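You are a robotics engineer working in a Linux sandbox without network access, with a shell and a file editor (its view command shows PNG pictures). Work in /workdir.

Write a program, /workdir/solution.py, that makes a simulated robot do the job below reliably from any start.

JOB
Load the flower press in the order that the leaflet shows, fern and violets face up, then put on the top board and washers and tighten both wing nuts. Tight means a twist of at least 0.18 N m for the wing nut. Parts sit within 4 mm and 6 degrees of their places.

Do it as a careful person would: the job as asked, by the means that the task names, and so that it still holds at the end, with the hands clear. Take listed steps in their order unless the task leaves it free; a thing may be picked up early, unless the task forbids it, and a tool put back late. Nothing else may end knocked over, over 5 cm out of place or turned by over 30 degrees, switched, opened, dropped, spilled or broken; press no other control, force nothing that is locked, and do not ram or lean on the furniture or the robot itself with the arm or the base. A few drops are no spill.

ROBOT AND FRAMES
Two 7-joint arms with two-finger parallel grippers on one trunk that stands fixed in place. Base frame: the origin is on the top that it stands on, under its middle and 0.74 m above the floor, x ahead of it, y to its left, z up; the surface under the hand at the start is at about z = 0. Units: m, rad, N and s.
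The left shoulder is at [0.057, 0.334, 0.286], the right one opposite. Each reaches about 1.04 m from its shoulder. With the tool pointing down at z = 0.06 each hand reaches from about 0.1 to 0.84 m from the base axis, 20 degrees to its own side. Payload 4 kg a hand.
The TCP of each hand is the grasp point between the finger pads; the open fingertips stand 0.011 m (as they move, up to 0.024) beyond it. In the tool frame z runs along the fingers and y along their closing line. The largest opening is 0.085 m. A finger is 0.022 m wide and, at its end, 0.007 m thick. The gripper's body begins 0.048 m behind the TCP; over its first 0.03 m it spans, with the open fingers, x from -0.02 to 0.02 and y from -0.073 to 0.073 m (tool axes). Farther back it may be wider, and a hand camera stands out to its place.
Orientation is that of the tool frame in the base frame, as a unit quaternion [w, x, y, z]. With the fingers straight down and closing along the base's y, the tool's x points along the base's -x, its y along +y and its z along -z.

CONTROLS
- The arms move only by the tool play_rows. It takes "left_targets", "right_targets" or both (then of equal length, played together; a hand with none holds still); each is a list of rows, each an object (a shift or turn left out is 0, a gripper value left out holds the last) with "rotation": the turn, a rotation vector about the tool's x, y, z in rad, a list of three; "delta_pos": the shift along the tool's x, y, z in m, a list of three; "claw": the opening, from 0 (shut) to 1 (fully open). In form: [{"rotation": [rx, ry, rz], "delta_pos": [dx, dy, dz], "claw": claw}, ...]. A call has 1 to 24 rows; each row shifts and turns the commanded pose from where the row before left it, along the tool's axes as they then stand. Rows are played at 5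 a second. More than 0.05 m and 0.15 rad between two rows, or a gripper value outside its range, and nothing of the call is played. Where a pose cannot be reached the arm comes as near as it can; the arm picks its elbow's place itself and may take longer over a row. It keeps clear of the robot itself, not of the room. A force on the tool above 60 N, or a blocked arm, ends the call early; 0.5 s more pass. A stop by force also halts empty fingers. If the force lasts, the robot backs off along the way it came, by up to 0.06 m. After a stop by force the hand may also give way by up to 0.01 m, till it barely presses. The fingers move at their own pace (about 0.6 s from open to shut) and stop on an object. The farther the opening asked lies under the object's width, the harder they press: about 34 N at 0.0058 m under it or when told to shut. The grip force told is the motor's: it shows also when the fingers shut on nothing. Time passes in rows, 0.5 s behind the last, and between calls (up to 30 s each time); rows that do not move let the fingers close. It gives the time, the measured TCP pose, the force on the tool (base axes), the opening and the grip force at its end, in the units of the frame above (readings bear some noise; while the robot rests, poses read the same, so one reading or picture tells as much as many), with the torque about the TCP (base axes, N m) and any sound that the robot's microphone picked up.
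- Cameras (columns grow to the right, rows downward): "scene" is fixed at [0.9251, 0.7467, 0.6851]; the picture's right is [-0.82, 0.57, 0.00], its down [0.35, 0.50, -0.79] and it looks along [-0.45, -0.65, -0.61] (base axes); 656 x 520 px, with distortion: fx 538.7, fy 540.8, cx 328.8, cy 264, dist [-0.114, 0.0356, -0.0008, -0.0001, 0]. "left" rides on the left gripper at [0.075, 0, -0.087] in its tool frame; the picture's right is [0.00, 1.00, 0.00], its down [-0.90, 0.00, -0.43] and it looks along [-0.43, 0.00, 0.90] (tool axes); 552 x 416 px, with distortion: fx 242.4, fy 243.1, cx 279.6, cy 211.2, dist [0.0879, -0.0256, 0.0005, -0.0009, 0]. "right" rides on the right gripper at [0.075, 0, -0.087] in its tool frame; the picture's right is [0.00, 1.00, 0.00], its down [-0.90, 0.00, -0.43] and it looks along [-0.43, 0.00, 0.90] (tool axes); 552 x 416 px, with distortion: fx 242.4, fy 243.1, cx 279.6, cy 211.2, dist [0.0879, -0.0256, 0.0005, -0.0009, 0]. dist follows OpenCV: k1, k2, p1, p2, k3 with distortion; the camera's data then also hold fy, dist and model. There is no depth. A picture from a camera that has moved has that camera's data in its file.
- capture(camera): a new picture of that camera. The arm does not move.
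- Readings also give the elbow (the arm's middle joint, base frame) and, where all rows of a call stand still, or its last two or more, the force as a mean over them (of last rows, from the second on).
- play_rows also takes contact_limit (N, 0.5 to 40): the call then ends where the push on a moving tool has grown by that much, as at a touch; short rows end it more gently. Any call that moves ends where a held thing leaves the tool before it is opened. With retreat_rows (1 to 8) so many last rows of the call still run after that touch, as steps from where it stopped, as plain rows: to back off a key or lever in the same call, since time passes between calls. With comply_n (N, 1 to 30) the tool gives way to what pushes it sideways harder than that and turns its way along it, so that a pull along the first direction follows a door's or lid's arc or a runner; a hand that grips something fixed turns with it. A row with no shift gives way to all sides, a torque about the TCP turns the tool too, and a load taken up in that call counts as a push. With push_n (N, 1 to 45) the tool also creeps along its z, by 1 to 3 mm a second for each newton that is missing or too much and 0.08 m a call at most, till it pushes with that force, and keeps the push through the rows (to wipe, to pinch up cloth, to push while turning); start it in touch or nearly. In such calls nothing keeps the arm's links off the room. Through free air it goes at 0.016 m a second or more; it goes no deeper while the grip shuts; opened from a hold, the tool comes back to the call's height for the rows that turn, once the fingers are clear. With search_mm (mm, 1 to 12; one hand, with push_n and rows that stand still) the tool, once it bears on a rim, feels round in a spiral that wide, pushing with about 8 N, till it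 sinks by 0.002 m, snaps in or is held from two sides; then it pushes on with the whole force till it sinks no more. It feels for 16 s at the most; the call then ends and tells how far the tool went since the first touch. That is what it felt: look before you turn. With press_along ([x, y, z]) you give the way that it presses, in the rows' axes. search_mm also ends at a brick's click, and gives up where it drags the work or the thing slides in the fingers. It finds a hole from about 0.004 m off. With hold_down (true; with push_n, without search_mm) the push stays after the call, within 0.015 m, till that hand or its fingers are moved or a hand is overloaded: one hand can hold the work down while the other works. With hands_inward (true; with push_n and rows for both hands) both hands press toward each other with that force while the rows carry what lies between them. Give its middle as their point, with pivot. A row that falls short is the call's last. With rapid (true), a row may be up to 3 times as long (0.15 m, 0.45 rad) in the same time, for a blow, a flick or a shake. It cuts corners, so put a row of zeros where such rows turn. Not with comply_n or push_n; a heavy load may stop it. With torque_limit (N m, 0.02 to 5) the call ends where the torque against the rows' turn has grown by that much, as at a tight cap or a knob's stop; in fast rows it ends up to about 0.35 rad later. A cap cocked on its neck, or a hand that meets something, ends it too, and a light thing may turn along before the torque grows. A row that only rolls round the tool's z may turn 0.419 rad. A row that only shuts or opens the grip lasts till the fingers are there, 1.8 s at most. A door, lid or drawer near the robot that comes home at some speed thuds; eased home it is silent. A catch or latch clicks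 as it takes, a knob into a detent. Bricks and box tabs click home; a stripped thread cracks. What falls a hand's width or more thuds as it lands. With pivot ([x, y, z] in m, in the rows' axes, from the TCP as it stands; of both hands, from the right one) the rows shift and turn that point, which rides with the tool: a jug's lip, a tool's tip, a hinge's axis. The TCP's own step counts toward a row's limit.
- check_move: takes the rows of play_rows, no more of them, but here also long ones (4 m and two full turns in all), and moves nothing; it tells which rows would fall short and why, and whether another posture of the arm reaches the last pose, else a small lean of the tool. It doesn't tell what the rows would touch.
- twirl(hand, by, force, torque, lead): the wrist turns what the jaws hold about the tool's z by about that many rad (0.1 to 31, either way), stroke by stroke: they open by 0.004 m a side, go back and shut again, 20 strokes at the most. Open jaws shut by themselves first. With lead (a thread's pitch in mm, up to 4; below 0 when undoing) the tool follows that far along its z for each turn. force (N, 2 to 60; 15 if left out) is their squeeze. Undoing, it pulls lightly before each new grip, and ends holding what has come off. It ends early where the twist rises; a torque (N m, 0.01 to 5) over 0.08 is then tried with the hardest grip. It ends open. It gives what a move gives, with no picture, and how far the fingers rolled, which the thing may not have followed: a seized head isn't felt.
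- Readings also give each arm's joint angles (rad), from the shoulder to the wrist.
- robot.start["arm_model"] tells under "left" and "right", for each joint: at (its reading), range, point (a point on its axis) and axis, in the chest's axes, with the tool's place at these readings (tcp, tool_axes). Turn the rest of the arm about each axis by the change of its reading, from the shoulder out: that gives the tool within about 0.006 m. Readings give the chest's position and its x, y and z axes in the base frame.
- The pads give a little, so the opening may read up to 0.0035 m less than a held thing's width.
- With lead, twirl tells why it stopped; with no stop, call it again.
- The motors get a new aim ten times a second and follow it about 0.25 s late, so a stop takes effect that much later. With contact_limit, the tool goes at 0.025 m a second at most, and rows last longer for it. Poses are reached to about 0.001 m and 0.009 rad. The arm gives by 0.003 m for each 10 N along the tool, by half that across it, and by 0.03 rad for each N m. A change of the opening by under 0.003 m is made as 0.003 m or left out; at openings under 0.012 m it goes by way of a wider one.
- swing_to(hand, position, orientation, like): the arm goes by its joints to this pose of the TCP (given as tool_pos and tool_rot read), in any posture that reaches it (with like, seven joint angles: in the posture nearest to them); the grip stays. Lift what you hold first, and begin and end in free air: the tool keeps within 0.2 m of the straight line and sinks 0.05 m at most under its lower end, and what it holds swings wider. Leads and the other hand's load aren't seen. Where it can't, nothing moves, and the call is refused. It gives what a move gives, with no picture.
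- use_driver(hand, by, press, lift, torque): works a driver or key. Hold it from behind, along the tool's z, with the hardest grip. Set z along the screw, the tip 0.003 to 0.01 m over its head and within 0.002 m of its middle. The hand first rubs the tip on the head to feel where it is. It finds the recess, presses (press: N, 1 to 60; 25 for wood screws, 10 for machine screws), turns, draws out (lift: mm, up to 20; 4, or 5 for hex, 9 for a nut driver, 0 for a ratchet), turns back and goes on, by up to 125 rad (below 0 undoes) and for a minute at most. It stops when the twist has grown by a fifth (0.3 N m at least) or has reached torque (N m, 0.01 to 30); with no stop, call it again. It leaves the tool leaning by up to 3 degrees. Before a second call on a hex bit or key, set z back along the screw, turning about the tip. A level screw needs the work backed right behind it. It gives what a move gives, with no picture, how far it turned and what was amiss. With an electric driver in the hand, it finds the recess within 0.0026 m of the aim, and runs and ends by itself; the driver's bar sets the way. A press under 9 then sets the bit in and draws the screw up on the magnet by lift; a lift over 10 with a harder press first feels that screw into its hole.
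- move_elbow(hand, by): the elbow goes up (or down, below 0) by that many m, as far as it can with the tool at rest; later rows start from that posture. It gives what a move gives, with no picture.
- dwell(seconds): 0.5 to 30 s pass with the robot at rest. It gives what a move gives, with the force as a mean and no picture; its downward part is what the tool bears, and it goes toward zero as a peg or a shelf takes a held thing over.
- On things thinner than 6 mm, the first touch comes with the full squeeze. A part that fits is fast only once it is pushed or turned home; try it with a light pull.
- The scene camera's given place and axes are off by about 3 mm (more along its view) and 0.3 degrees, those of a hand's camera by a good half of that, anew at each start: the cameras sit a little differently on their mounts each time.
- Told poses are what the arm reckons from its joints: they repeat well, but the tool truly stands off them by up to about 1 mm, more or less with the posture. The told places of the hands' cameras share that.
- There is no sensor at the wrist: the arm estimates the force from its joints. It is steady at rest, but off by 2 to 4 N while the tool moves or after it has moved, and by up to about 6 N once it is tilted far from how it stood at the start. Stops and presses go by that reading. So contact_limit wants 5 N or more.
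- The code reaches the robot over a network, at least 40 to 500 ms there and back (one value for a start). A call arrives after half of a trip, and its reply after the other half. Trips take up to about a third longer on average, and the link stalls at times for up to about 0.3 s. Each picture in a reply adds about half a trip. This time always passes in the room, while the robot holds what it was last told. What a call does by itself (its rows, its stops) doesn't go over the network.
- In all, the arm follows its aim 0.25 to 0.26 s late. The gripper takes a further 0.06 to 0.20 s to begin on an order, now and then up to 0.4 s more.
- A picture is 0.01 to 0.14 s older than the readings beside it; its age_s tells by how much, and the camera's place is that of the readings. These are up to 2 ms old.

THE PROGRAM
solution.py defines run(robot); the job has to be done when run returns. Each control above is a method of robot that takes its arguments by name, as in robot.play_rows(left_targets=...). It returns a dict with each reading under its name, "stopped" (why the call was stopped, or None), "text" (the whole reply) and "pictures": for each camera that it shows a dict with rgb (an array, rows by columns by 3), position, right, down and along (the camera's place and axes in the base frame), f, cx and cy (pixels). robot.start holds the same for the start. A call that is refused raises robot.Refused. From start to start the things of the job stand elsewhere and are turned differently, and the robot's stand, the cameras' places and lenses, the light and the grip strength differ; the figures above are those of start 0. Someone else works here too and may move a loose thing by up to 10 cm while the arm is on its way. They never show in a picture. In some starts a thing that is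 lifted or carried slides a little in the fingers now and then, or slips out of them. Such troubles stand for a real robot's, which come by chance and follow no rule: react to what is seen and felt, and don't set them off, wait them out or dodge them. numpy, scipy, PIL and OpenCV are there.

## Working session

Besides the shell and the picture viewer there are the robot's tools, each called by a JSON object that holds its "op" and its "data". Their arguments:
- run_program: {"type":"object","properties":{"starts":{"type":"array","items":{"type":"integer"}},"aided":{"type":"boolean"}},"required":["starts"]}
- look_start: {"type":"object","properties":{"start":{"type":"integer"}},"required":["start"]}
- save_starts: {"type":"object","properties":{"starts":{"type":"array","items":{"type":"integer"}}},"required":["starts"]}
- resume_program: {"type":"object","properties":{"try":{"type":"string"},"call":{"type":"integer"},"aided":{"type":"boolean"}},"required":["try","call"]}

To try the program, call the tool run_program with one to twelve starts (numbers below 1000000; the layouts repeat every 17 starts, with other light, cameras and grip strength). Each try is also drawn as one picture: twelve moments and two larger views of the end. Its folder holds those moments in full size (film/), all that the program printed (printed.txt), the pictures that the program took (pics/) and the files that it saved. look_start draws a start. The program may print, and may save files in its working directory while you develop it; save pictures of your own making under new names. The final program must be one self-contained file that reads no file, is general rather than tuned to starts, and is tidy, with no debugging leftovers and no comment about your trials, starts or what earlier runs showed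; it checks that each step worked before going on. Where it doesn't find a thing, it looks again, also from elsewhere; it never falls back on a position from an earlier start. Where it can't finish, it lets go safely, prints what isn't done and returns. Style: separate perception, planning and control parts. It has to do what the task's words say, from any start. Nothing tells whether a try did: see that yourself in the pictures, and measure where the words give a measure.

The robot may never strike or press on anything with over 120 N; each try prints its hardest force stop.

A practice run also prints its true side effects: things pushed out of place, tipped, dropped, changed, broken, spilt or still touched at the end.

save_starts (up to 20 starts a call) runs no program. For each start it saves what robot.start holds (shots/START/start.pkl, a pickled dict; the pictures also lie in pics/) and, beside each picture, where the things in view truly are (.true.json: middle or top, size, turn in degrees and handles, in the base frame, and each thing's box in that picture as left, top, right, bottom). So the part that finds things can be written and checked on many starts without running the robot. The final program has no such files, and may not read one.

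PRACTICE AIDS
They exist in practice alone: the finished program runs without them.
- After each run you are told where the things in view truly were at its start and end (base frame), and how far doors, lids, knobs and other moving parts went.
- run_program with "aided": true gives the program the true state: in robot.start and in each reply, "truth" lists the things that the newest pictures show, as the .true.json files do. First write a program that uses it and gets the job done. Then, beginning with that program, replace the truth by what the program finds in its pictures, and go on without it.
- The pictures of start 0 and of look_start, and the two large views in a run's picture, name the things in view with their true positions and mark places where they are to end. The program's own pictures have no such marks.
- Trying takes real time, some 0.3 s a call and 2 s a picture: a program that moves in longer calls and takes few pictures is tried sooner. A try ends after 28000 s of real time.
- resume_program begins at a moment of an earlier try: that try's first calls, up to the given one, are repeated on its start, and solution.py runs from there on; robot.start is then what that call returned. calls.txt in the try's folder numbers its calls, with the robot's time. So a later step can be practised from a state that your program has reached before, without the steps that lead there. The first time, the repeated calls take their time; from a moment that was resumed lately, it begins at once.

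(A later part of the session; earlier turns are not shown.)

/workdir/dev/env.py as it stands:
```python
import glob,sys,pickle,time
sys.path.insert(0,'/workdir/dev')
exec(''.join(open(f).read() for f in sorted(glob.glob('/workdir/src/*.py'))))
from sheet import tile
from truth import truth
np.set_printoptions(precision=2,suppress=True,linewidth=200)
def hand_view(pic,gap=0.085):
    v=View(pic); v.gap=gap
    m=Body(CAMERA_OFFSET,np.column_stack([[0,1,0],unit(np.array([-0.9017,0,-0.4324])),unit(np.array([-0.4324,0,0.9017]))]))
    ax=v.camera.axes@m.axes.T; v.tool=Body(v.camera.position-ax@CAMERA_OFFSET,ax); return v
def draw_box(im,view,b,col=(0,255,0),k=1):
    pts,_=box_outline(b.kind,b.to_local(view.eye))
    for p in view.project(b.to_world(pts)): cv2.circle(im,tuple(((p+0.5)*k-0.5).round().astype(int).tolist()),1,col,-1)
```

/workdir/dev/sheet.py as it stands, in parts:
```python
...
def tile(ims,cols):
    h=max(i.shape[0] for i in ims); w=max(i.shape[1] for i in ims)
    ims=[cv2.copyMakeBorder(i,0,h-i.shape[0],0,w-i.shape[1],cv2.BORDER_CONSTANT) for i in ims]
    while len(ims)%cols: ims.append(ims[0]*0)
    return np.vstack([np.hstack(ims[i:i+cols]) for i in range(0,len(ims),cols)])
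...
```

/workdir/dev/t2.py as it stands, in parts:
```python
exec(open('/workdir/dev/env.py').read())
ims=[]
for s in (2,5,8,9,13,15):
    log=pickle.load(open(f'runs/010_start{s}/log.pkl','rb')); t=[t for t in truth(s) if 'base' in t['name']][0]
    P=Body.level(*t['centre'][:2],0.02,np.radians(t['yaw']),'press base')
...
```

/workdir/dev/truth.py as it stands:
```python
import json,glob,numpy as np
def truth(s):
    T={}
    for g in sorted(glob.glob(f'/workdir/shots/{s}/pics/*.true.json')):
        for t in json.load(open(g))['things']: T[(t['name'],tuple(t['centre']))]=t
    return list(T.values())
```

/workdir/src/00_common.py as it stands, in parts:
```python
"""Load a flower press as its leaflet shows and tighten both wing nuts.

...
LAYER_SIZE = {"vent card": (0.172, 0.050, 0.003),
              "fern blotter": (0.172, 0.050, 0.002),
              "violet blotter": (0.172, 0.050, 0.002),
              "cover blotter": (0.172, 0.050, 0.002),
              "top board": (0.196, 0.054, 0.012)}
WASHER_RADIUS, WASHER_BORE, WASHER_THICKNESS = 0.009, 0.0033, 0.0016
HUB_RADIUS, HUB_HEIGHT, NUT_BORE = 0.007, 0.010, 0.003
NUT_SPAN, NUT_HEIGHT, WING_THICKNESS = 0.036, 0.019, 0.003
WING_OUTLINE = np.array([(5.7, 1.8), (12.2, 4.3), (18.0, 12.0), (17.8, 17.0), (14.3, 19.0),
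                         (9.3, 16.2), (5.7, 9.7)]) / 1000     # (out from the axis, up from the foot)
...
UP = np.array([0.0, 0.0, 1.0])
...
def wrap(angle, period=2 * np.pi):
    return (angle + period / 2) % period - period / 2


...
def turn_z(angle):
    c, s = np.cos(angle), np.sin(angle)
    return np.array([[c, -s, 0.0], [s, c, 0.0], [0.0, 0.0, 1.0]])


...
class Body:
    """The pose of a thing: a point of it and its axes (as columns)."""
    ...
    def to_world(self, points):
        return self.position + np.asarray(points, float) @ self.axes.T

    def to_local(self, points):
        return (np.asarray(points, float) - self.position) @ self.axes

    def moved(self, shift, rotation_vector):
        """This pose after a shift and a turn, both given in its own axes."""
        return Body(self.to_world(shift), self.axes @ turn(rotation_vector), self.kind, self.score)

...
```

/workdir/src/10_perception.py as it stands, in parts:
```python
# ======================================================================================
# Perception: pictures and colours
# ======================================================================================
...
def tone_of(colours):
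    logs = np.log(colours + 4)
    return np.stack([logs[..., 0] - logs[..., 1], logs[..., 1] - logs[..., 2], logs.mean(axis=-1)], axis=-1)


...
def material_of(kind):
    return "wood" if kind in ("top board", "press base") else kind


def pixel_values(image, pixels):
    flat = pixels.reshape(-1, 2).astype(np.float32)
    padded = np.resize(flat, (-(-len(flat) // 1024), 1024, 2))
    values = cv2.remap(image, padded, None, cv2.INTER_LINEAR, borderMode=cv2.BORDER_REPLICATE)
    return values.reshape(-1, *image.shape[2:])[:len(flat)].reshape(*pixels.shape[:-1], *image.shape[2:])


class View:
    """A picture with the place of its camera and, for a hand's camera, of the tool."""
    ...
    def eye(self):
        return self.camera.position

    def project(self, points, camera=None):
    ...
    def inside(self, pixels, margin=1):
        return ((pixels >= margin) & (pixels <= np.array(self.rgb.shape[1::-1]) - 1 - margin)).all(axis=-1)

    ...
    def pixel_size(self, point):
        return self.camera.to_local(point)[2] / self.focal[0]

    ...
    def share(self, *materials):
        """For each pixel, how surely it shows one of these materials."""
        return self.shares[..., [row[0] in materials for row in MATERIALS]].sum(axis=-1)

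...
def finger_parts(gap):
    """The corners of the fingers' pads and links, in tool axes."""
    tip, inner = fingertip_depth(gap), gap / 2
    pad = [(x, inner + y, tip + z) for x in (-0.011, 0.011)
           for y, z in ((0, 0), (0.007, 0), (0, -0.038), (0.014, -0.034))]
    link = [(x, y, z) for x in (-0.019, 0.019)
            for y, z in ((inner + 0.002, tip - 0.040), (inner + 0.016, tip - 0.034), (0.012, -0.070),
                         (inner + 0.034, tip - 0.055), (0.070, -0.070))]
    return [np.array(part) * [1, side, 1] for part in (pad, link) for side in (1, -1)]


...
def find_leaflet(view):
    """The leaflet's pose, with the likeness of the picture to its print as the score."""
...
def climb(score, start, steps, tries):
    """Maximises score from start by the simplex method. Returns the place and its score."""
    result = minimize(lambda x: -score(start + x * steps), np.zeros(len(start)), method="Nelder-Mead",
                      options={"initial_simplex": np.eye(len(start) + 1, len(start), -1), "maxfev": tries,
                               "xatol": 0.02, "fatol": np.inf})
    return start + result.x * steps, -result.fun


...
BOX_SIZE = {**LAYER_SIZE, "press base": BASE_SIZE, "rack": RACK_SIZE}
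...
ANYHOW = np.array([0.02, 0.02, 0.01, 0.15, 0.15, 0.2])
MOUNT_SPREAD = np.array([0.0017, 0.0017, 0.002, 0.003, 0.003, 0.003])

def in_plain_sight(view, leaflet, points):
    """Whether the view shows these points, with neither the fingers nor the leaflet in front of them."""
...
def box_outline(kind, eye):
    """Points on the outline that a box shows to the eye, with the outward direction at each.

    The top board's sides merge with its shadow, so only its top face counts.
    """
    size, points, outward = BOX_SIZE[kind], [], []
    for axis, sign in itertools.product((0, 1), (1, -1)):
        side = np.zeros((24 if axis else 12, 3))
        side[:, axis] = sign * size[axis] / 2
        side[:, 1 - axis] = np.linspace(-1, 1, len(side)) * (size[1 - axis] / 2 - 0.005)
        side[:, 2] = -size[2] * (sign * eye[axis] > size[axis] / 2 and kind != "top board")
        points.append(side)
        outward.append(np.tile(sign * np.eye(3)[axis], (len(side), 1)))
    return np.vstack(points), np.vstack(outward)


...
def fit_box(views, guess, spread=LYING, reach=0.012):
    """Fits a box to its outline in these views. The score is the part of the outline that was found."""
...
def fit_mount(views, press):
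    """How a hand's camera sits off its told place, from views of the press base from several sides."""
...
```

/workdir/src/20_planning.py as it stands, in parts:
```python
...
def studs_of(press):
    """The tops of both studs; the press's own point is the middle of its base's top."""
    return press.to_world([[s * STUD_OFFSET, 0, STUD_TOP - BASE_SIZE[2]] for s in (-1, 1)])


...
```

View /workdir/dev/a.png

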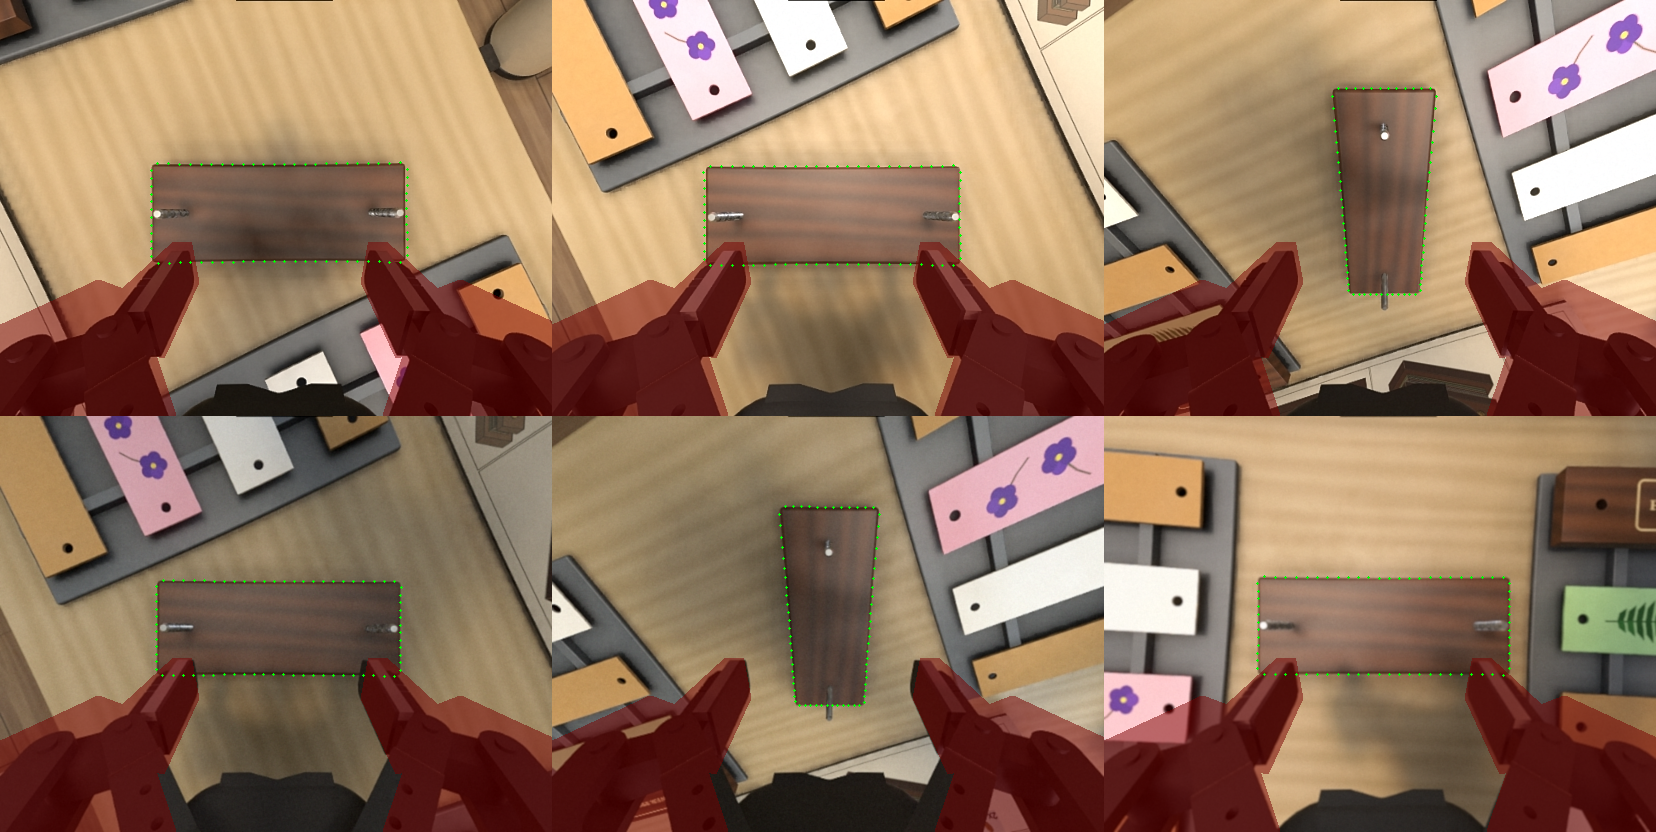

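```bash
cd /workdir; python3 - <<'E'
p='src/10_perception.py'; s=open(p).read()
s=s.replace('''        side[:, 2] = -size[2] * (sign * eye[axis] > size[axis] / 2 and kind != "top board")
''','''        side[:, 2] = bevel - size[2] if sign * eye[axis] > size[axis] / 2 and kind != "top board" else -bevel
''').replace('''    size, points, outward = BOX_SIZE[kind], [], []
''','''    size, points, outward = BOX_SIZE[kind], [], []
    bevel = 0.001 if material_of(kind) == "wood" else 0.0
''').replace("MOUNT_SPREAD = np.array([0.0017, 0.0017, 0.002, 0.003, 0.003, 0.003])","MOUNT_SPREAD = np.array([0.0012, 0.0012, 0.004, 0.002, 0.002, 0.002])")
s=s.replace('''    return [np.array(part) * [1, side, 1] for part in (pad, link) for side in (1, -1)]''','''    palm = [(x, y, z) for x, z in ((0.019, -0.048), (-0.019, -0.048), (0.037, -0.078)) for y in (0, 0.035)]
    return [np.array(part) * [1, side, 1] for part in (pad, link, palm) for side in (1, -1)]''')
open(p,'w').write(s)
E
python3 dev/t2.py | grep -- '->' | cut -c1-170
cat > dev/t3.py <<'E'
exec(open('/workdir/dev/env.py').read())
ims=[]
for s in (2,5,8,9,13,15):
    log=pickle.load(open(f'runs/010_start{s}/log.pkl','rb'))
    for i,(tag,cam,r,rd) in enumerate(log):
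        if tag in('wing nut','washer'):
            v=hand_view(r['pictures'][cam]); t=v.tones
            y=t[...,1]
            g=np.clip((y-0.0)/1.0,0,1)[211-50:211+50,280-50:280+50]
            im=cv2.applyColorMap((g*255).astype(np.uint8),cv2.COLORMAP_JET)
            im=cv2.resize(im,None,fx=2,fy=2,interpolation=cv2.INTER_NEAREST)
            cv2.putText(im,f'{s}:{i}',(2,14),0,0.5,(255,255,255),1)
            ims.append(im)
cv2.imwrite('dev/a.png',tile(ims,8))
E
python3 dev/t3.py
```

```text
    ->  [ 0.73 -0.7  -0.87] 0.09 0.92| [ 0.56 -0.88 -0.91] 0.20 0.85| [ 0.37 -0.46 -0.54] 0.07 0.85| [ 1.07  1.1   4.7   0.55  1.19 -0.18]
    ->  [ 0.24  0.49 -0.1 ] -0.09 1.00| [ 0.22  0.48 -0.1 ] -0.19 0.87| [-0.49  1.21 -1.5   0.61 -0.12  0.11]
    ->  [-0.93  0.37 -0.46] -0.01 0.98| [-1.24  0.3  -0.58] 0.11 1.00| [-1.17  0.63 -0.77] -0.07 0.97| [-0.98 -0.87  1.11 -0.72  1.39 -0.1 ]
    ->  [ 0.28  1.46 -0.19] 0.10 1.00| [ 0.25  1.46 -0.08] 0.15 1.00| [-0.89  0.69 -5.37  0.64 -1.08 -0.07]
    ->  [ 0.47 -0.65 -1.19] -0.04 1.00| [ 0.56 -0.74 -1.12] -0.03 1.00| [ 0.25 -0.8  -0.96] -0.10 0.99| [ 0.8  -0.73  0.61  0.2   0.41  0.34]
    ->  [ 0.04  0.63 -0.32] -0.15 0.98| [-0.02  0.59  0.16] -0.24 1.00| [ 1.14  1.58 -8.46  0.73  1.    0.13]
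    ->  [ 0.52 -0.27 -0.41] -0.04 1.00| [ 0.49 -0.3  -0.5 ] 0.03 1.00| [ 0.44 -0.24 -0.57] 0.01 0.96| [-0.45  1.36 -3.04 -0.91 -0.47 -0.06]
    ->  [-2.46 -0.76 -0.74] -0.06 0.98| [-2.32 -0.83 -1.03] -0.11 1.00| [-2.22 -0.67 -1.06] -0.05 1.00| [ 0.2   0.73  1.21 -1.44 -0.58 -0.04]
    ->  [ 0.25 -0.76  0.11] 0.19 1.00| [ 0.33 -0.75 -0.46] 0.14 0.96| [ 0.12  1.43 -1.55 -1.16  0.15  0.05]
    ->  [ 0.29  0.7  -0.93] -0.03 1.00| [ 0.26  0.63 -0.75] -0.02 1.00| [ 0.39  0.65 -1.22] -0.03 1.00| [ 1.23  0.34 -1.17 -2.44  1.    0.01]
    ->  [-0.75 -0.04 -0.46] -0.27 1.00| [-0.61 -0.1  -0.77] -0.20 0.98| [-0.75 -0.26 -0.95] -0.23 0.94| [ 1.34  0.37 -0.99 -0.7  -0.16  0.04]
    ->  [ 0.54 -0.95 -0.86] -0.19 0.99| [ 0.68 -1.   -0.52] -0.24 1.00| [ 0.78 -0.81 -0.59] -0.25 1.00| [-1.16 -0.92 -1.54  1.11 -1.32  0.05]
```

View /workdir/dev/a.png

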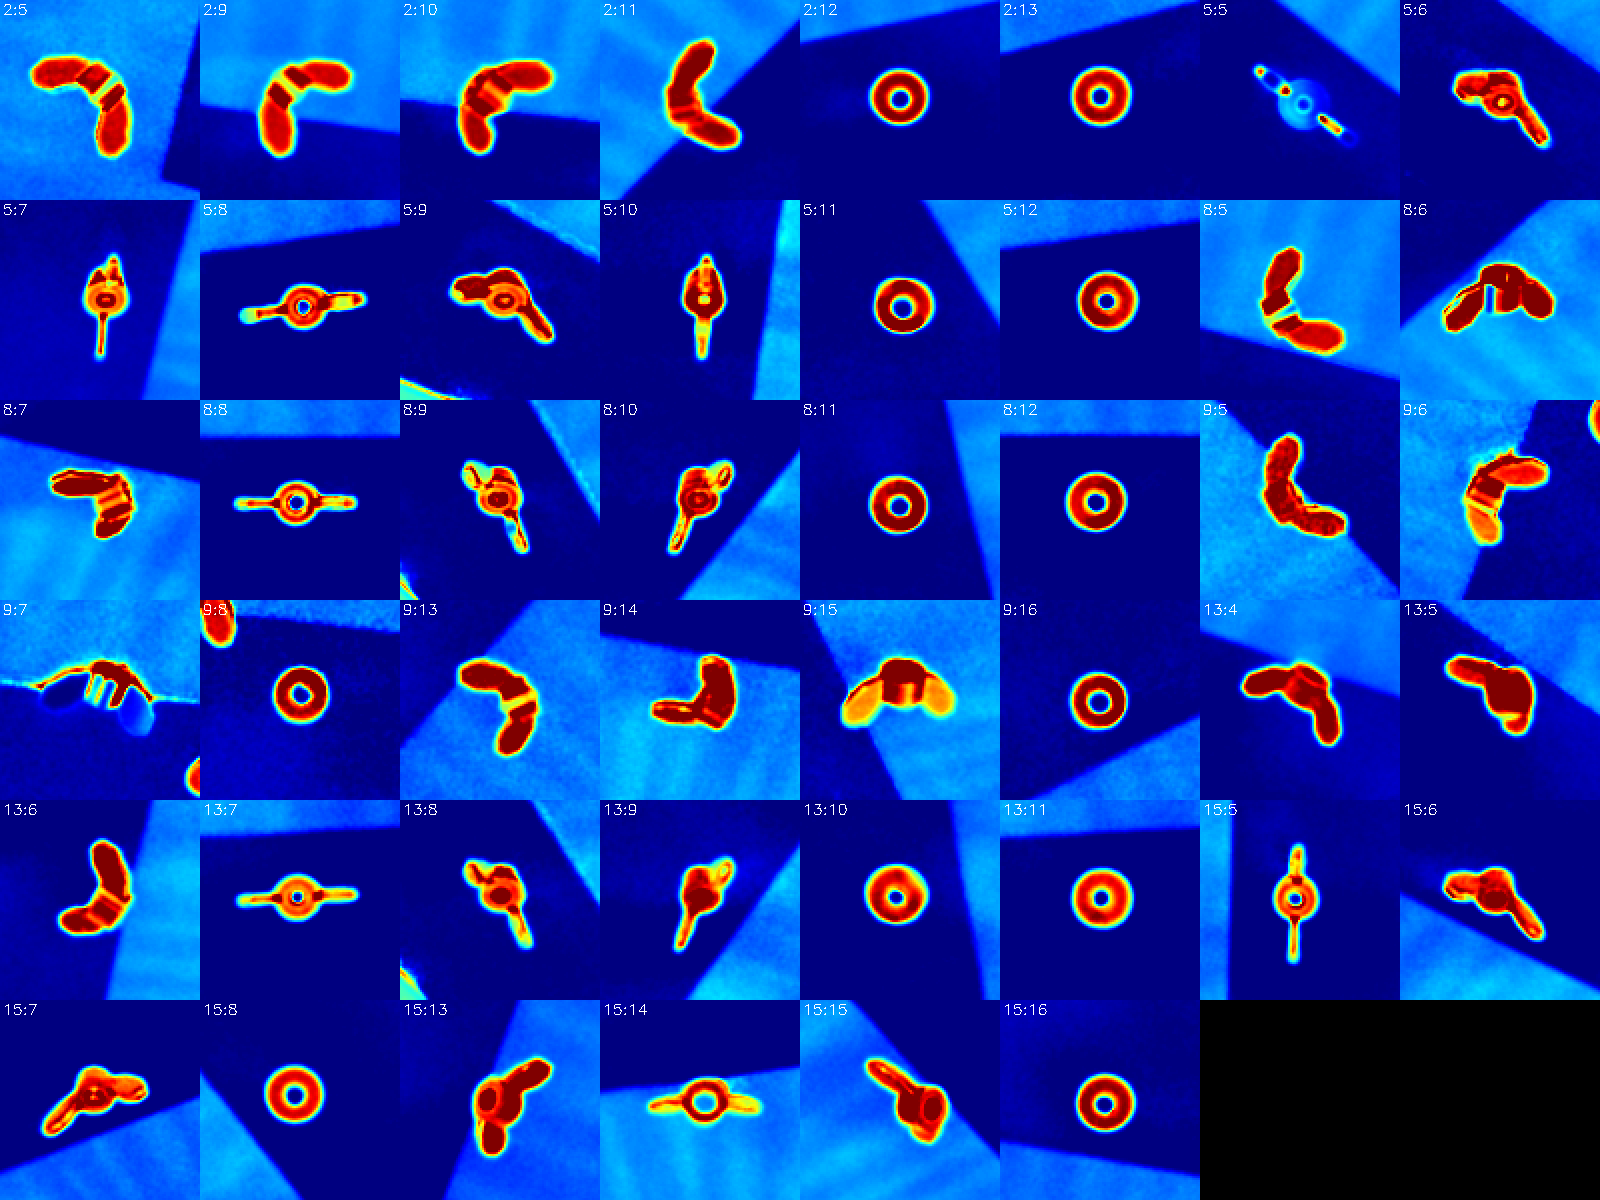

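```bash
cd /workdir; cat > src/11_brass.py <<'E'


# ======================================================================================
# Perception: the brass parts
# ======================================================================================

def ring(radius, height, count=20):
    angles = np.linspace(0, 2 * np.pi, count, endpoint=False)
    return np.column_stack([radius * np.cos(angles), radius * np.sin(angles), np.full(count, height)])


def wing(side):
    return np.array([(side * out, y * WING_THICKNESS / 2, up) for out, up in WING_OUTLINE for y in (-1, 1)])


# Convex pieces, then both mouths of the bore. A part's own point is the middle of its foot.
BRASS_SHAPES = {"wing nut": [np.vstack([ring(HUB_RADIUS, 0), ring(HUB_RADIUS, HUB_HEIGHT)]), wing(1), wing(-1),
                             ring(NUT_BORE, 0), ring(NUT_BORE, HUB_HEIGHT)],
                "washer": [np.vstack([ring(WASHER_RADIUS, 0, 32), ring(WASHER_RADIUS, WASHER_THICKNESS, 32)]),
                           ring(WASHER_BORE, 0), ring(WASHER_BORE, WASHER_THICKNESS)]}
BRASS_CORNERS = {kind: np.vstack(shape) for kind, shape in BRASS_SHAPES.items()}
BRASS_MIDDLE = {"wing nut": 0.0085 * UP, "washer": WASHER_THICKNESS / 2 * UP}


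def middle_of(part):
    return part.to_world(BRASS_MIDDLE[part.kind])


def brass_evidence(view, distance):
    """For each pixel, from -1 to 1, whether it shows brass: yellower than what is round it, or glaring."""
    window = int(0.02 * view.focal[0] / distance) * 2 + 1
    around = tone_of(cv2.medianBlur(view.rgb.astype(np.uint8), window).astype(np.float32)) - view.cast
    tones = view.tones
    yellow = (tones[..., 1] - 0.40 - 0.5 * np.clip(around[..., 1], 0, 0.45)) / 0.2
    yellow = np.minimum(yellow, np.minimum(tones[..., 0] + 0.1, 0.75 - tones[..., 0]) / 0.1)
    glare = np.minimum((tones[..., 2] - around[..., 2] - 0.45) / 0.15, (view.rgb[..., :2].mean(axis=2) - 200) / 25)
    return np.clip(np.maximum(yellow, glare), -1, 1)


def find_brass(view, leaflet, height=0.012):
    """Places at that height where the view shows a brass thing of about a washer's or a nut's size."""
    distance = (view.eye[2] - height) / max(-view.camera.axes[2, 2], 0.5)
    brass = cv2.morphologyEx((brass_evidence(view, distance) > 0).astype(np.uint8), cv2.MORPH_CLOSE, np.ones((3, 3)))
    count, labels, stats, centres = cv2.connectedComponentsWithStats(brass)
    plain = view.share("table", "rack", *LAYER_SIZE)
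    spots = []
    for label in range(1, count):
        ray = view.ray(centres[label])
        if ray[2] > -0.2 or stats[label, cv2.CC_STAT_AREA] < 4:
            continue
        point = view.eye + ray * (height - view.eye[2]) / ray[2]
        size = view.pixel_size(point)
        area, length = stats[label, cv2.CC_STAT_AREA] * size ** 2, stats[label, 2:4].max() * size
        around = point + np.vstack([ring(0.028, 0), ring(0.04, 0)])
        if (30e-6 < area < 750e-6 and length < 0.055 and in_plain_sight(view, leaflet, point[None])[0]
                and (WORK_AREA[0] < point[:2]).all() and (point[:2] < WORK_AREA[1]).all()):
            spots.append(Body(point, np.eye(3), "brass", pixel_values(plain, view.project(around)).mean()
                              * min(1.0, area / 120e-6)))
    return spots


class Patch:
    """The enlarged evidence for brass round one point of a view, to compare silhouettes with."""
    ZOOM = 2

    def __init__(self, view, point):
        self.view = view
        self.scale = view.pixel_size(point) / self.ZOOM
        half = int(0.030 / self.scale)
        self.corner = view.project(point) - half / self.ZOOM
        pixels = self.corner + np.stack(np.meshgrid(*[np.arange(2 * half) / self.ZOOM] * 2), axis=-1)
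        evidence = brass_evidence(view, view.camera.to_local(point)[2])
        self.evidence = (pixel_values(evidence, pixels) * view.inside(pixels)).astype(np.float32)
        labels, count = ndimage.label(ndimage.binary_closing(self.evidence > 0, iterations=3))
        nearness = np.exp(-0.5 * ((pixels - view.project(point)) ** 2).sum(axis=-1) * (self.ZOOM * self.scale / 0.008) ** 2)
        self.blob = labels == (1 + np.argmax(ndimage.sum(nearness, labels, range(1, count + 1))) if count else -1)
        self.ray = view.ray(pixels[self.blob].mean(axis=0) if count else view.project(point))

    def silhouette(self, part):
        corners = (self.view.project(part.to_world(BRASS_CORNERS[part.kind])) - self.corner) * self.ZOOM
        *pieces, mouth, far_mouth = np.split(corners.astype(np.float32),
                                             np.cumsum([len(piece) for piece in BRASS_SHAPES[part.kind]])[:-1])
        mask = np.zeros(self.evidence.shape, np.uint8)
        for piece in pieces:
            cv2.fillConvexPoly(mask, np.int32(16 * cv2.convexHull(piece) + 0.5), 1, shift=4)
        area, opening = cv2.intersectConvexConvex(mouth, far_mouth)
        if area > 4:
            cv2.fillConvexPoly(mask, np.int32(16 * opening + 0.5), 0, shift=4)
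        return mask

    def support(self, part):
        """The evidence within the part's silhouette, in square millimetres."""
        return float(np.vdot(self.evidence, self.silhouette(part))) * (1000 * self.scale) ** 2

    def overlap(self, part):
        mask = self.silhouette(part) > 0
        return (mask & (self.evidence > 0)).sum() / max((mask | self.blob).sum(), 1)


def refine_brass(patches, guess, spread, tries=400):
    """Fits a brass part's silhouettes; spread is how far guess may be off. The score is their overlap."""
    free, middle = spread > 0, BRASS_MIDDLE[guess.kind]

    def posed(values):
        change = np.eye(6)[free].T @ values
        return guess.moved(middle + change[:3], change[3:]).moved(-middle, np.zeros(3))

    def score(values):
        part = posed(values)
        return sum(patch.support(part) for patch in patches) - 0.7 * ((values / spread[free]) ** 2).sum()

    values = np.zeros(free.sum())
    for size in (1.0, -0.4):
        steps = size * np.minimum(spread, np.repeat([0.0015, 0.15], 3))[free]
        values, _ = climb(score, values, steps, tries // 2)
    part = posed(values)
    part.score = np.mean([patch.overlap(part) for patch in patches])
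    return part


def fit_brass(views, point):
    """Tells whether a washer or a wing nut lies near this point, and how, from two or more views."""
    patches = [Patch(view, point) for view in views]
    across = [np.eye(3) - np.outer(patch.ray, patch.ray) for patch in patches]
    level = 0.002 * np.outer(UP, UP)
    middle = np.linalg.solve(sum(across) + level, sum(a @ view.eye for a, view in zip(across, views)) + level @ point)

    def placed(kind, axes):
        return Body(middle - axes @ BRASS_MIDDLE[kind], axes, kind)

    def support(part):
        return sum(patch.support(part) for patch in patches)

    washer = refine_brass(patches, placed("washer", np.eye(3)), np.array([0.005, 0.005, 0.005, 0.05, 0.05, 0]))
    if washer.score > 0.8:
        return washer
    stances = [Rotation.from_euler("ZXZ", [azimuth, tilt, roll], degrees=True).as_matrix()
               for tilt in (0, 30, 60, 75, 90, 110, 130, 155, 180)
               for azimuth in np.arange(0, 360, 18 / max(np.sin(np.radians(tilt)), 0.05))
               for roll in ((-40, -20, 0, 20, 40) if 50 < tilt < 140 else range(0, 180, 15))]
    guesses = []
    for guess in sorted((placed("wing nut", axes) for axes in stances), key=support, reverse=True)[:60]:
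        if len(guesses) < 5 and all(guess.axes[:, 2] @ other.axes[:, 2] < np.cos(0.45) for other in guesses):
            guesses.append(guess)
    loose = np.repeat([0.005, 0.5], 3)
    nut = max((refine_brass(patches, guess, loose, 240) for guess in guesses), key=support)
    if nut.tilt < 0.3:
        nut, loose = placed("wing nut", turn_z(nut.yaw)), loose * [1, 1, 1, 0, 0, 1]
    return max(washer, refine_brass(patches, nut, loose), key=lambda part: part.score)
E
cat > dev/t4.py <<'E'
exec(open('/workdir/dev/env.py').read())
ims=[]
def overlay(v,part):
    p=Patch(v,middle_of(part)); m=p.silhouette(part); n=m.shape[0]
    pix=p.corner+np.stack(np.meshgrid(*[np.arange(n)/p.ZOOM]*2),-1)
    im=pixel_values(v.rgb,pix)[:,:,::-1].astype(np.uint8).copy()
    cv2.drawContours(im,cv2.findContours(m,cv2.RETR_LIST,cv2.CHAIN_APPROX_NONE)[0],-1,(255,0,0),1)
    return cv2.resize(im,(200,200))
if __name__=='__main__':
  for s in (2,5,8,9,13,15):
    log=pickle.load(open(f'runs/010_start{s}/log.pkl','rb')); T=truth(s); t=[t for t in T if 'base' in t['name']][0]
    P=Body.level(*t['centre'][:2],0.02,np.radians(t['yaw']),'press base')
    B=[t for t in T if t['name'] in('washer','wing nut')]
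    lf=find_leaflet(View(log[0][2]['pictures']['scene']))
    for tag,c,r,rd in log:
        if tag in('scene','survey'):
            v=View(r['pictures'][c]) if c=='scene' else hand_view(r['pictures'][c])
            print(s,tag,c,[(round(float(b.score),2),int(1000*min(np.linalg.norm(b.position-t['centre']) for t in B))) for b in find_brass(v,lf) if b.score>0.15])
    for cam in('left','right'):
        vs=[hand_view(r['pictures'][c]) for tag,c,r,rd in log if tag=='press' and c==cam]
        m=fit_mount(vs,fit_box(vs,P)); groups={}
        for tag,c,r,rd in log:
            if tag in('wing nut','washer') and c==cam:
                v=hand_view(r['pictures'][c]); aim=v.camera.to_world([0,0,0.15]); v.camera=v.camera.moved(m[:3],m[3:])
                groups.setdefault(int(np.argmin([np.linalg.norm(aim-t['centre']) for t in B])),[]).append(v)
        for k,vs in groups.items():
            t=B[k]; t0=time.time(); f=fit_brass(vs[:2],np.array(t['centre'])+[0.003,-0.002,0.0])
            c=f.to_world([0,0,0.0095 if 'nut' in f.kind else 0.0008])
            print('  ',cam,t['name'],len(vs),f.kind,round(f.score,2),(c-t['centre'])*1000,'yaw',round(np.degrees(wrap(f.yaw-np.radians(t['yaw']),np.pi)),1),'tilt',round(np.degrees(f.tilt)),t['tilt'],'roll',round(np.degrees(np.arcsin(f.axes[2,0]))),round(time.time()-t0,1))
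            ims+=[overlay(v,f) for v in vs]
  cv2.imwrite('dev/a.png',tile(ims,8))
E
python3 dev/t4.py
```

```text
2 scene scene [(0.73, 258), (0.94, 294), (1.0, 13), (0.57, 25), (1.0, 143), (0.99, 178), (0.94, 236), (0.99, 261), (0.66, 224), (0.98, 225), (0.5, 171), (0.3, 126), (0.79, 66), (0.71, 63), (0.65, 84), (0.59, 99), (1.0, 8), (1.0, 6)]
2 survey left [(0.28, 129), (0.88, 204), (0.88, 204), (0.53, 169), (0.85, 211), (0.77, 227), (0.81, 251), (0.24, 194), (0.45, 176), (0.63, 154), (0.91, 149), (1.0, 134), (1.0, 5), (0.99, 263), (1.0, 3), (1.0, 156), (1.0, 192)]
2 survey right [(0.43, 231), (0.52, 220), (1.0, 5), (0.66, 57), (1.0, 3), (0.51, 56)]
   left wing nut 1 wing nut 0.93 [-0.28  1.15 -0.89] yaw -0.1 tilt 89 90 roll -2 0.3
   right wing nut 3 wing nut 0.91 [-0.96  0.34 -0.24] yaw 0.0 tilt 90 90 roll -17 0.5
   right washer 1 washer 0.93 [-1.06  0.67 -4.7 ] yaw 48.0 tilt 1 0 roll 0 0.1
   right washer 1 washer 0.92 [-0.36 -0.64 -1.83] yaw 45.0 tilt 0 0 roll 0 0.1
5 scene scene [(0.75, 6), (1.0, 6), (0.54, 62), (0.99, 63), (0.17, 246), (0.33, 69), (0.98, 64), (0.48, 237), (0.91, 213), (0.48, 215), (0.88, 234), (0.16, 122), (0.27, 98), (0.95, 4), (0.32, 257), (0.95, 5), (0.28, 79)]
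5 survey left [(0.98, 231), (0.46, 229), (0.99, 4), (0.99, 3), (0.18, 247), (0.38, 242), (0.46, 227)]
5 survey right [(0.3, 237), (0.54, 325), (0.48, 221), (0.24, 205), (0.83, 215), (0.86, 214), (0.99, 58), (0.97, 55), (1.0, 3), (1.0, 4)]
   left wing nut 3 wing nut 0.82 [-0.27 -0.4  -1.18] yaw -1.1 tilt 0 0 roll 0 0.5
   left wing nut 3 wing nut 0.83 [ 0.68 -1.28 -1.79] yaw -0.7 tilt 0 0 roll 0 0.5
   left washer 1 washer 0.9 [-0.36  2.14 -8.58] yaw -43.0 tilt 1 0 roll 1 0.1
   left washer 1 washer 0.91 [ 1.09 -1.41 -1.23] yaw -48.0 tilt 0 0 roll 0 0.1
8 scene scene [(0.53, 6), (0.47, 53), (0.99, 50), (0.38, 13), (0.91, 11), (0.57, 74), (0.98, 88), (0.92, 205), (0.41, 207), (0.89, 212), (0.32, 227), (0.42, 361), (0.39, 375), (0.29, 361), (0.59, 353), (0.49, 62), (0.95, 4), (0.42, 81), (0.95, 5), (0.3, 115)]
8 survey left [(1.0, 257), (0.28, 213), (0.85, 234), (0.74, 113), (0.68, 222), (1.0, 83), (0.47, 374), (0.3, 376), (0.3, 56), (0.61, 363), (1.0, 4), (0.46, 51), (1.0, 4), (0.69, 56), (0.43, 167), (0.27, 145)]
8 survey right [(0.5, 225), (0.91, 230), (0.6, 246), (0.68, 212), (0.68, 210), (0.44, 56), (0.46, 232), (0.35, 54), (0.97, 4), (1.0, 7)]
   left wing nut 3 wing nut 0.92 [ 0.17  0.14 -0.91] yaw -0.5 tilt 90 90 roll -18 0.5
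   left wing nut 3 wing nut 0.83 [ 0.84 -0.11 -0.8 ] yaw 0.1 tilt 0 0 roll 0 0.5
   left washer 1 washer 0.95 [-0.31  1.27 -4.07] yaw -45.0 tilt 1 0 roll -1 0.1
   left washer 1 washer 0.92 [ 1.1   0.82 -3.48] yaw -40.0 tilt 0 0 roll 0 0.1
9 scene scene [(0.31, 607), (0.6, 498), (0.26, 470), (0.58, 11), (0.65, 8), (0.32, 50), (1.0, 47), (0.53, 72), (0.97, 98), (0.91, 200), (0.48, 203), (0.91, 208), (0.34, 225), (0.2, 288), (0.26, 259), (0.32, 272), (0.17, 347), (0.23, 374), (0.39, 284), (0.56, 287), (0.29, 283), (0.99, 6), (0.93, 5), (0.43, 150), (0.32, 187)]
9 survey left [(0.99, 4), (0.96, 3), (0.93, 153), (0.92, 187), (0.65, 254), (0.28, 279)]
9 survey right [(0.9, 215), (0.77, 216), (0.66, 54), (0.62, 57), (1.0, 3), (1.0, 5)]
   left wing nut 3 wing nut 0.9 [ 0.69  1.19 -0.47] yaw -0.2 tilt 81 86 roll -2 0.5
   left washer 1 washer 0.95 [-0.02 -0.39 -3.81] yaw 87.0 tilt 1 0 roll 0 0.1
   right wing nut 3 wing nut 0.91 [ 0.25 -2.43 -1.12] yaw -0.0 tilt 88 90 roll -18 0.5
   right washer 1 washer 0.94 [-0.82 -3.58 -5.74] yaw -88.0 tilt 2 0 roll -2 0.1
13 scene scene [(0.65, 4), (0.99, 55), (0.43, 17), (0.84, 68), (0.94, 211), (0.3, 212), (0.62, 218), (0.35, 62), (0.99, 6), (0.99, 5), (0.35, 76), (0.27, 110)]
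13 survey left [(0.95, 244), (0.61, 224), (0.38, 117), (0.46, 224), (0.61, 222), (0.96, 85), (0.93, 211), (0.83, 212), (1.0, 5), (0.99, 4)]
13 survey right [(0.83, 138), (0.66, 212), (0.74, 213), (0.29, 218), (0.57, 215), (0.91, 217), (0.54, 216), (0.26, 234), (0.7, 213), (0.28, 225), (0.46, 4), (1.0, 3)]
   left wing nut 3 wing nut 0.88 [ 0.65  0.64 -1.68] yaw -1.8 tilt 112 117 roll -3 0.5
   left wing nut 3 wing nut 0.81 [ 0.74 -0.45  0.48] yaw -0.8 tilt 0 0 roll 0 0.5
   left washer 1 washer 0.89 [ 1.08  0.67 -2.75] yaw -41.0 tilt 1 0 roll 1 0.1
   left washer 1 washer 0.9 [ 0.15 -0.69 -0.14] yaw -43.0 tilt 0 0 roll 0 0.1
15 scene scene [(0.67, 11), (0.61, 53), (1.0, 59), (1.0, 17), (0.9, 208), (0.49, 212), (0.41, 290), (0.22, 286), (0.37, 242), (0.97, 8), (0.98, 8), (0.47, 87), (0.35, 121)]
15 survey left [(0.92, 233), (0.51, 225), (0.75, 116), (0.93, 85), (1.0, 4), (1.0, 4)]
15 survey right [(0.49, 236), (0.89, 213), (0.86, 215), (0.75, 54), (0.75, 55), (0.9, 4), (1.0, 4)]
   left wing nut 3 wing nut 0.83 [-0.18  0.67 -2.09] yaw 0.0 tilt 0 0 roll 0 0.5
   left washer 1 washer 0.95 [-0.09  0.35 -3.52] yaw -87.0 tilt 2 0 roll 1 0.1
   right wing nut 3 wing nut 0.89 [ 0.89  0.72 -2.51] yaw -0.1 tilt 134 132 roll -2 0.5
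   right washer 1 washer 0.94 [ 1.37  0.31 -0.24] yaw -90.0 tilt 3 0 roll -2 0.1
```

View /workdir/dev/a.png

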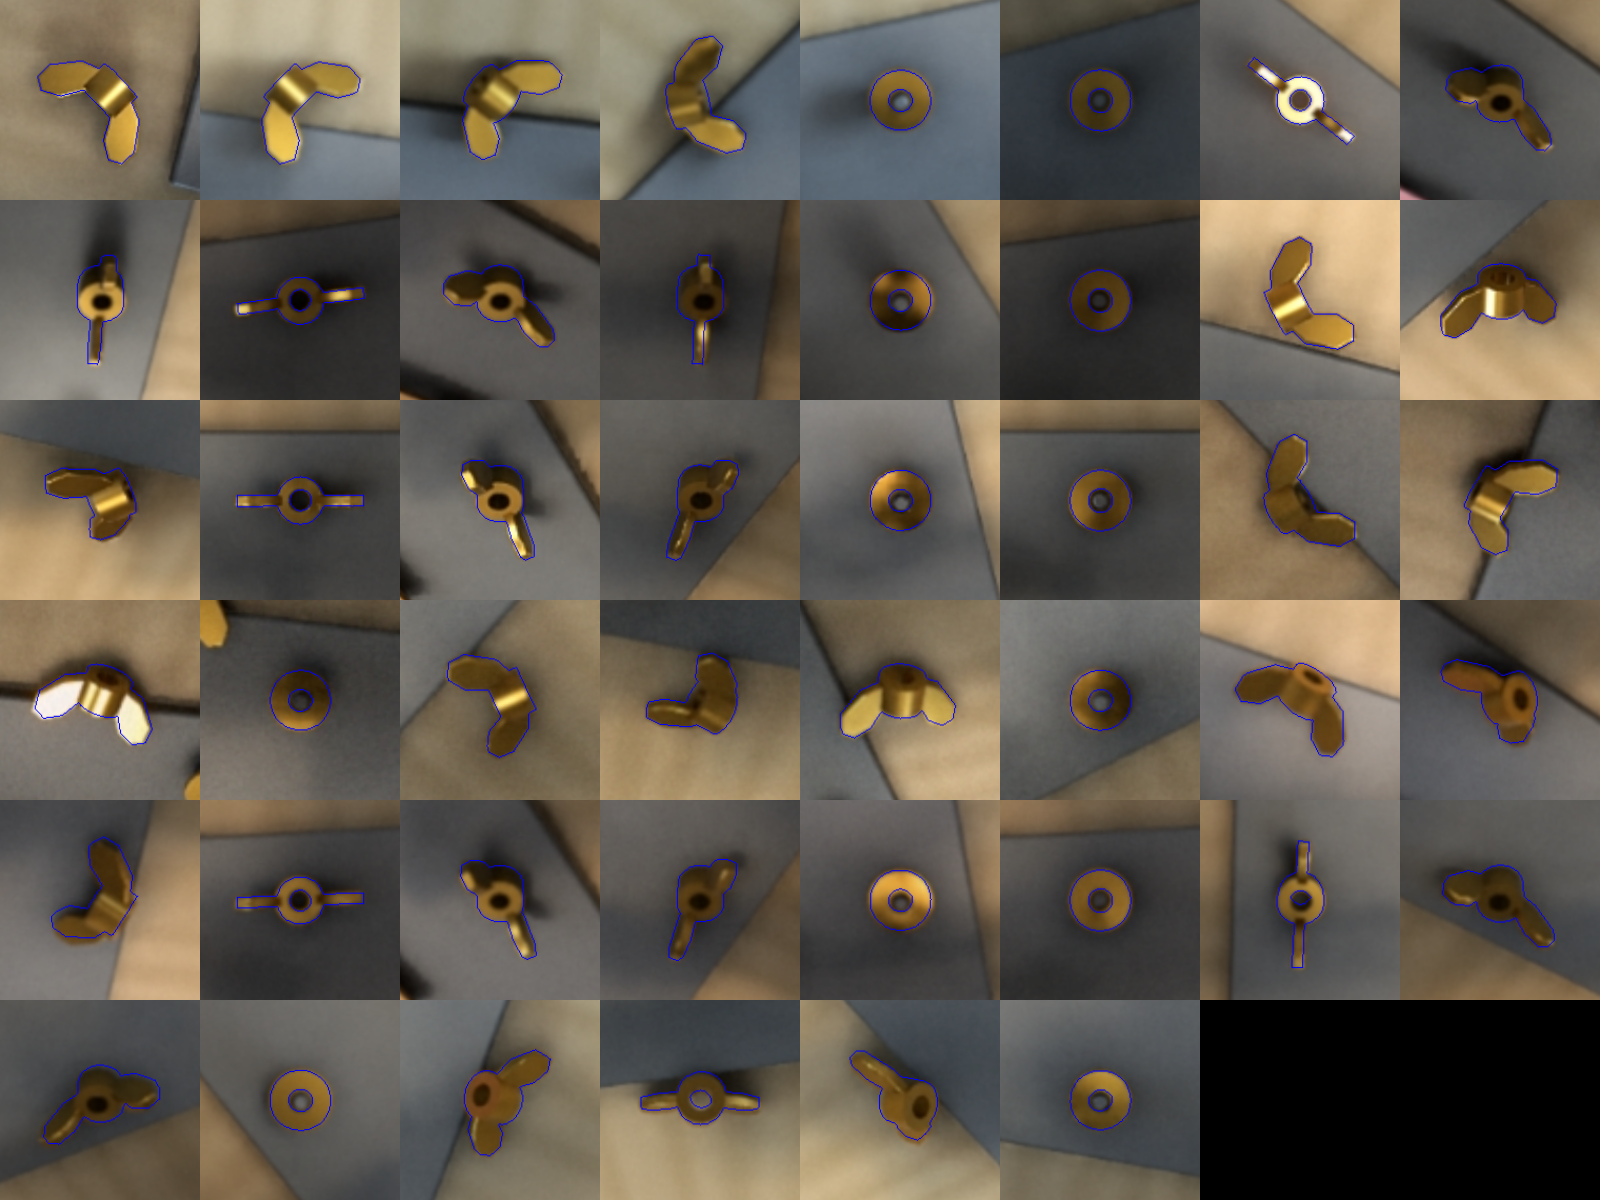

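```bash
cd /workdir; python3 - <<'E'
import pickle
for r in ('005','006','008','009'):
    log=pickle.load(open(f'runs/{r}_start0/log.pkl','rb')); print(r,[(i,l[0],l[1]) for i,l in enumerate(log) if l[1] in('left','right')][:40])
s=pickle.load(open('shots/3/start.pkl','rb')); print([j['range'] for j in s['arm_model']['left']['joints']] if 'joints' in s['arm_model']['left'] else s['arm_model']['left'].keys()); print(s['left_tool_rot'],s['left_tool_pos'])
E
cat > dev/t5.py <<'E'
exec(open('/workdir/dev/env.py').read())
ims=[]
for s in (2,5,8,9,13,15):
    log=pickle.load(open(f'runs/010_start{s}/log.pkl','rb')); t=[t for t in truth(s) if 'base' in t['name']][0]
    P=Body.level(*t['centre'][:2],0.02,np.radians(t['yaw']),'press base')
    for cam in('left','right'):
        vs=[hand_view(r['pictures'][c]) for tag,c,r,rd in log if tag=='press' and c==cam]
        fit_mount(vs,fit_box(vs,P))
        for v in vs[-2:]:
            f=fit_box([v],P,LYING+[0,0,0.001,0,0,0])
            for st in studs_of(f):
                u=v.project(st); im=cv2.getRectSubPix(v.rgb.astype(np.uint8),(25,25),tuple(map(float,u)))[:,:,::-1]
                im=cv2.resize(im,(200,200),interpolation=cv2.INTER_CUBIC)
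                for q in (v.project(st+ring(0.003,0))-u)*8+99.5: cv2.circle(im,tuple(q.round().astype(int).tolist()),1,(0,255,0),-1)
                ims.append(im)
cv2.imwrite('dev/a.png',tile(ims,8))
E
python3 dev/t5.py
```

```text
005 [(0, 'gap', 'right'), (1, 'gap', 'right'), (2, 'gap', 'right'), (3, 'gap', 'right'), (4, 'gap', 'right'), (5, 'gap', 'right'), (6, 'pre', 'right'), (7, 'grip', 'right'), (8, 'lift', 'right'), (9, 'over', 'right'), (10, 'down', 'right'), (11, 'after', 'right'), (12, 'pre', 'left'), (13, 'grip', 'left'), (14, 'lift', 'left'), (15, 'over', 'left'), (16, 'down', 'left'), (17, 'after', 'left'), (18, 'pre', 'right'), (19, 'grip', 'right'), (20, 'lift', 'right'), (21, 'over', 'right'), (22, 'down', 'right'), (23, 'after', 'right')]
006 [(0, 'lift', 'right'), (1, 'over', 'right'), (2, 'after', 'right'), (3, 'lift', 'right'), (4, 'over', 'right'), (5, 'after', 'right'), (6, 'lift', 'left'), (7, 'over', 'left'), (8, 'after', 'left'), (9, 'lift', 'left'), (10, 'over', 'left'), (11, 'after', 'left'), (12, 'lift', 'left'), (13, 'over', 'left'), (14, 'after', 'left'), (15, 'pre', 'right'), (16, 'grip', 'right'), (17, 'lift', 'right'), (18, 'over', 'right'), (19, 'down', 'right'), (20, 'after', 'right'), (21, 'pre', 'left'), (22, 'grip', 'left'), (23, 'lift', 'left'), (24, 'over', 'left'), (25, 'down', 'left'), (26, 'after', 'left')]
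008 [(0, 'pre', 'left'), (1, 'grip', 'left'), (2, 'lift', 'left'), (3, 'over', 'left'), (4, 'down', 'left'), (5, 'tw', 'left'), (6, 'tw', 'left'), (7, 'tw', 'left')]
009 [(2, '', 'right'), (4, '', 'left'), (6, '', 'left')]
dict_keys(['at', 'range', 'point', 'axis', 'slides', 'tcp', 'tool_axes'])
[0.001, 0.0, 1.0, 0.0] [0.4281, 0.1685, 0.2979]
```

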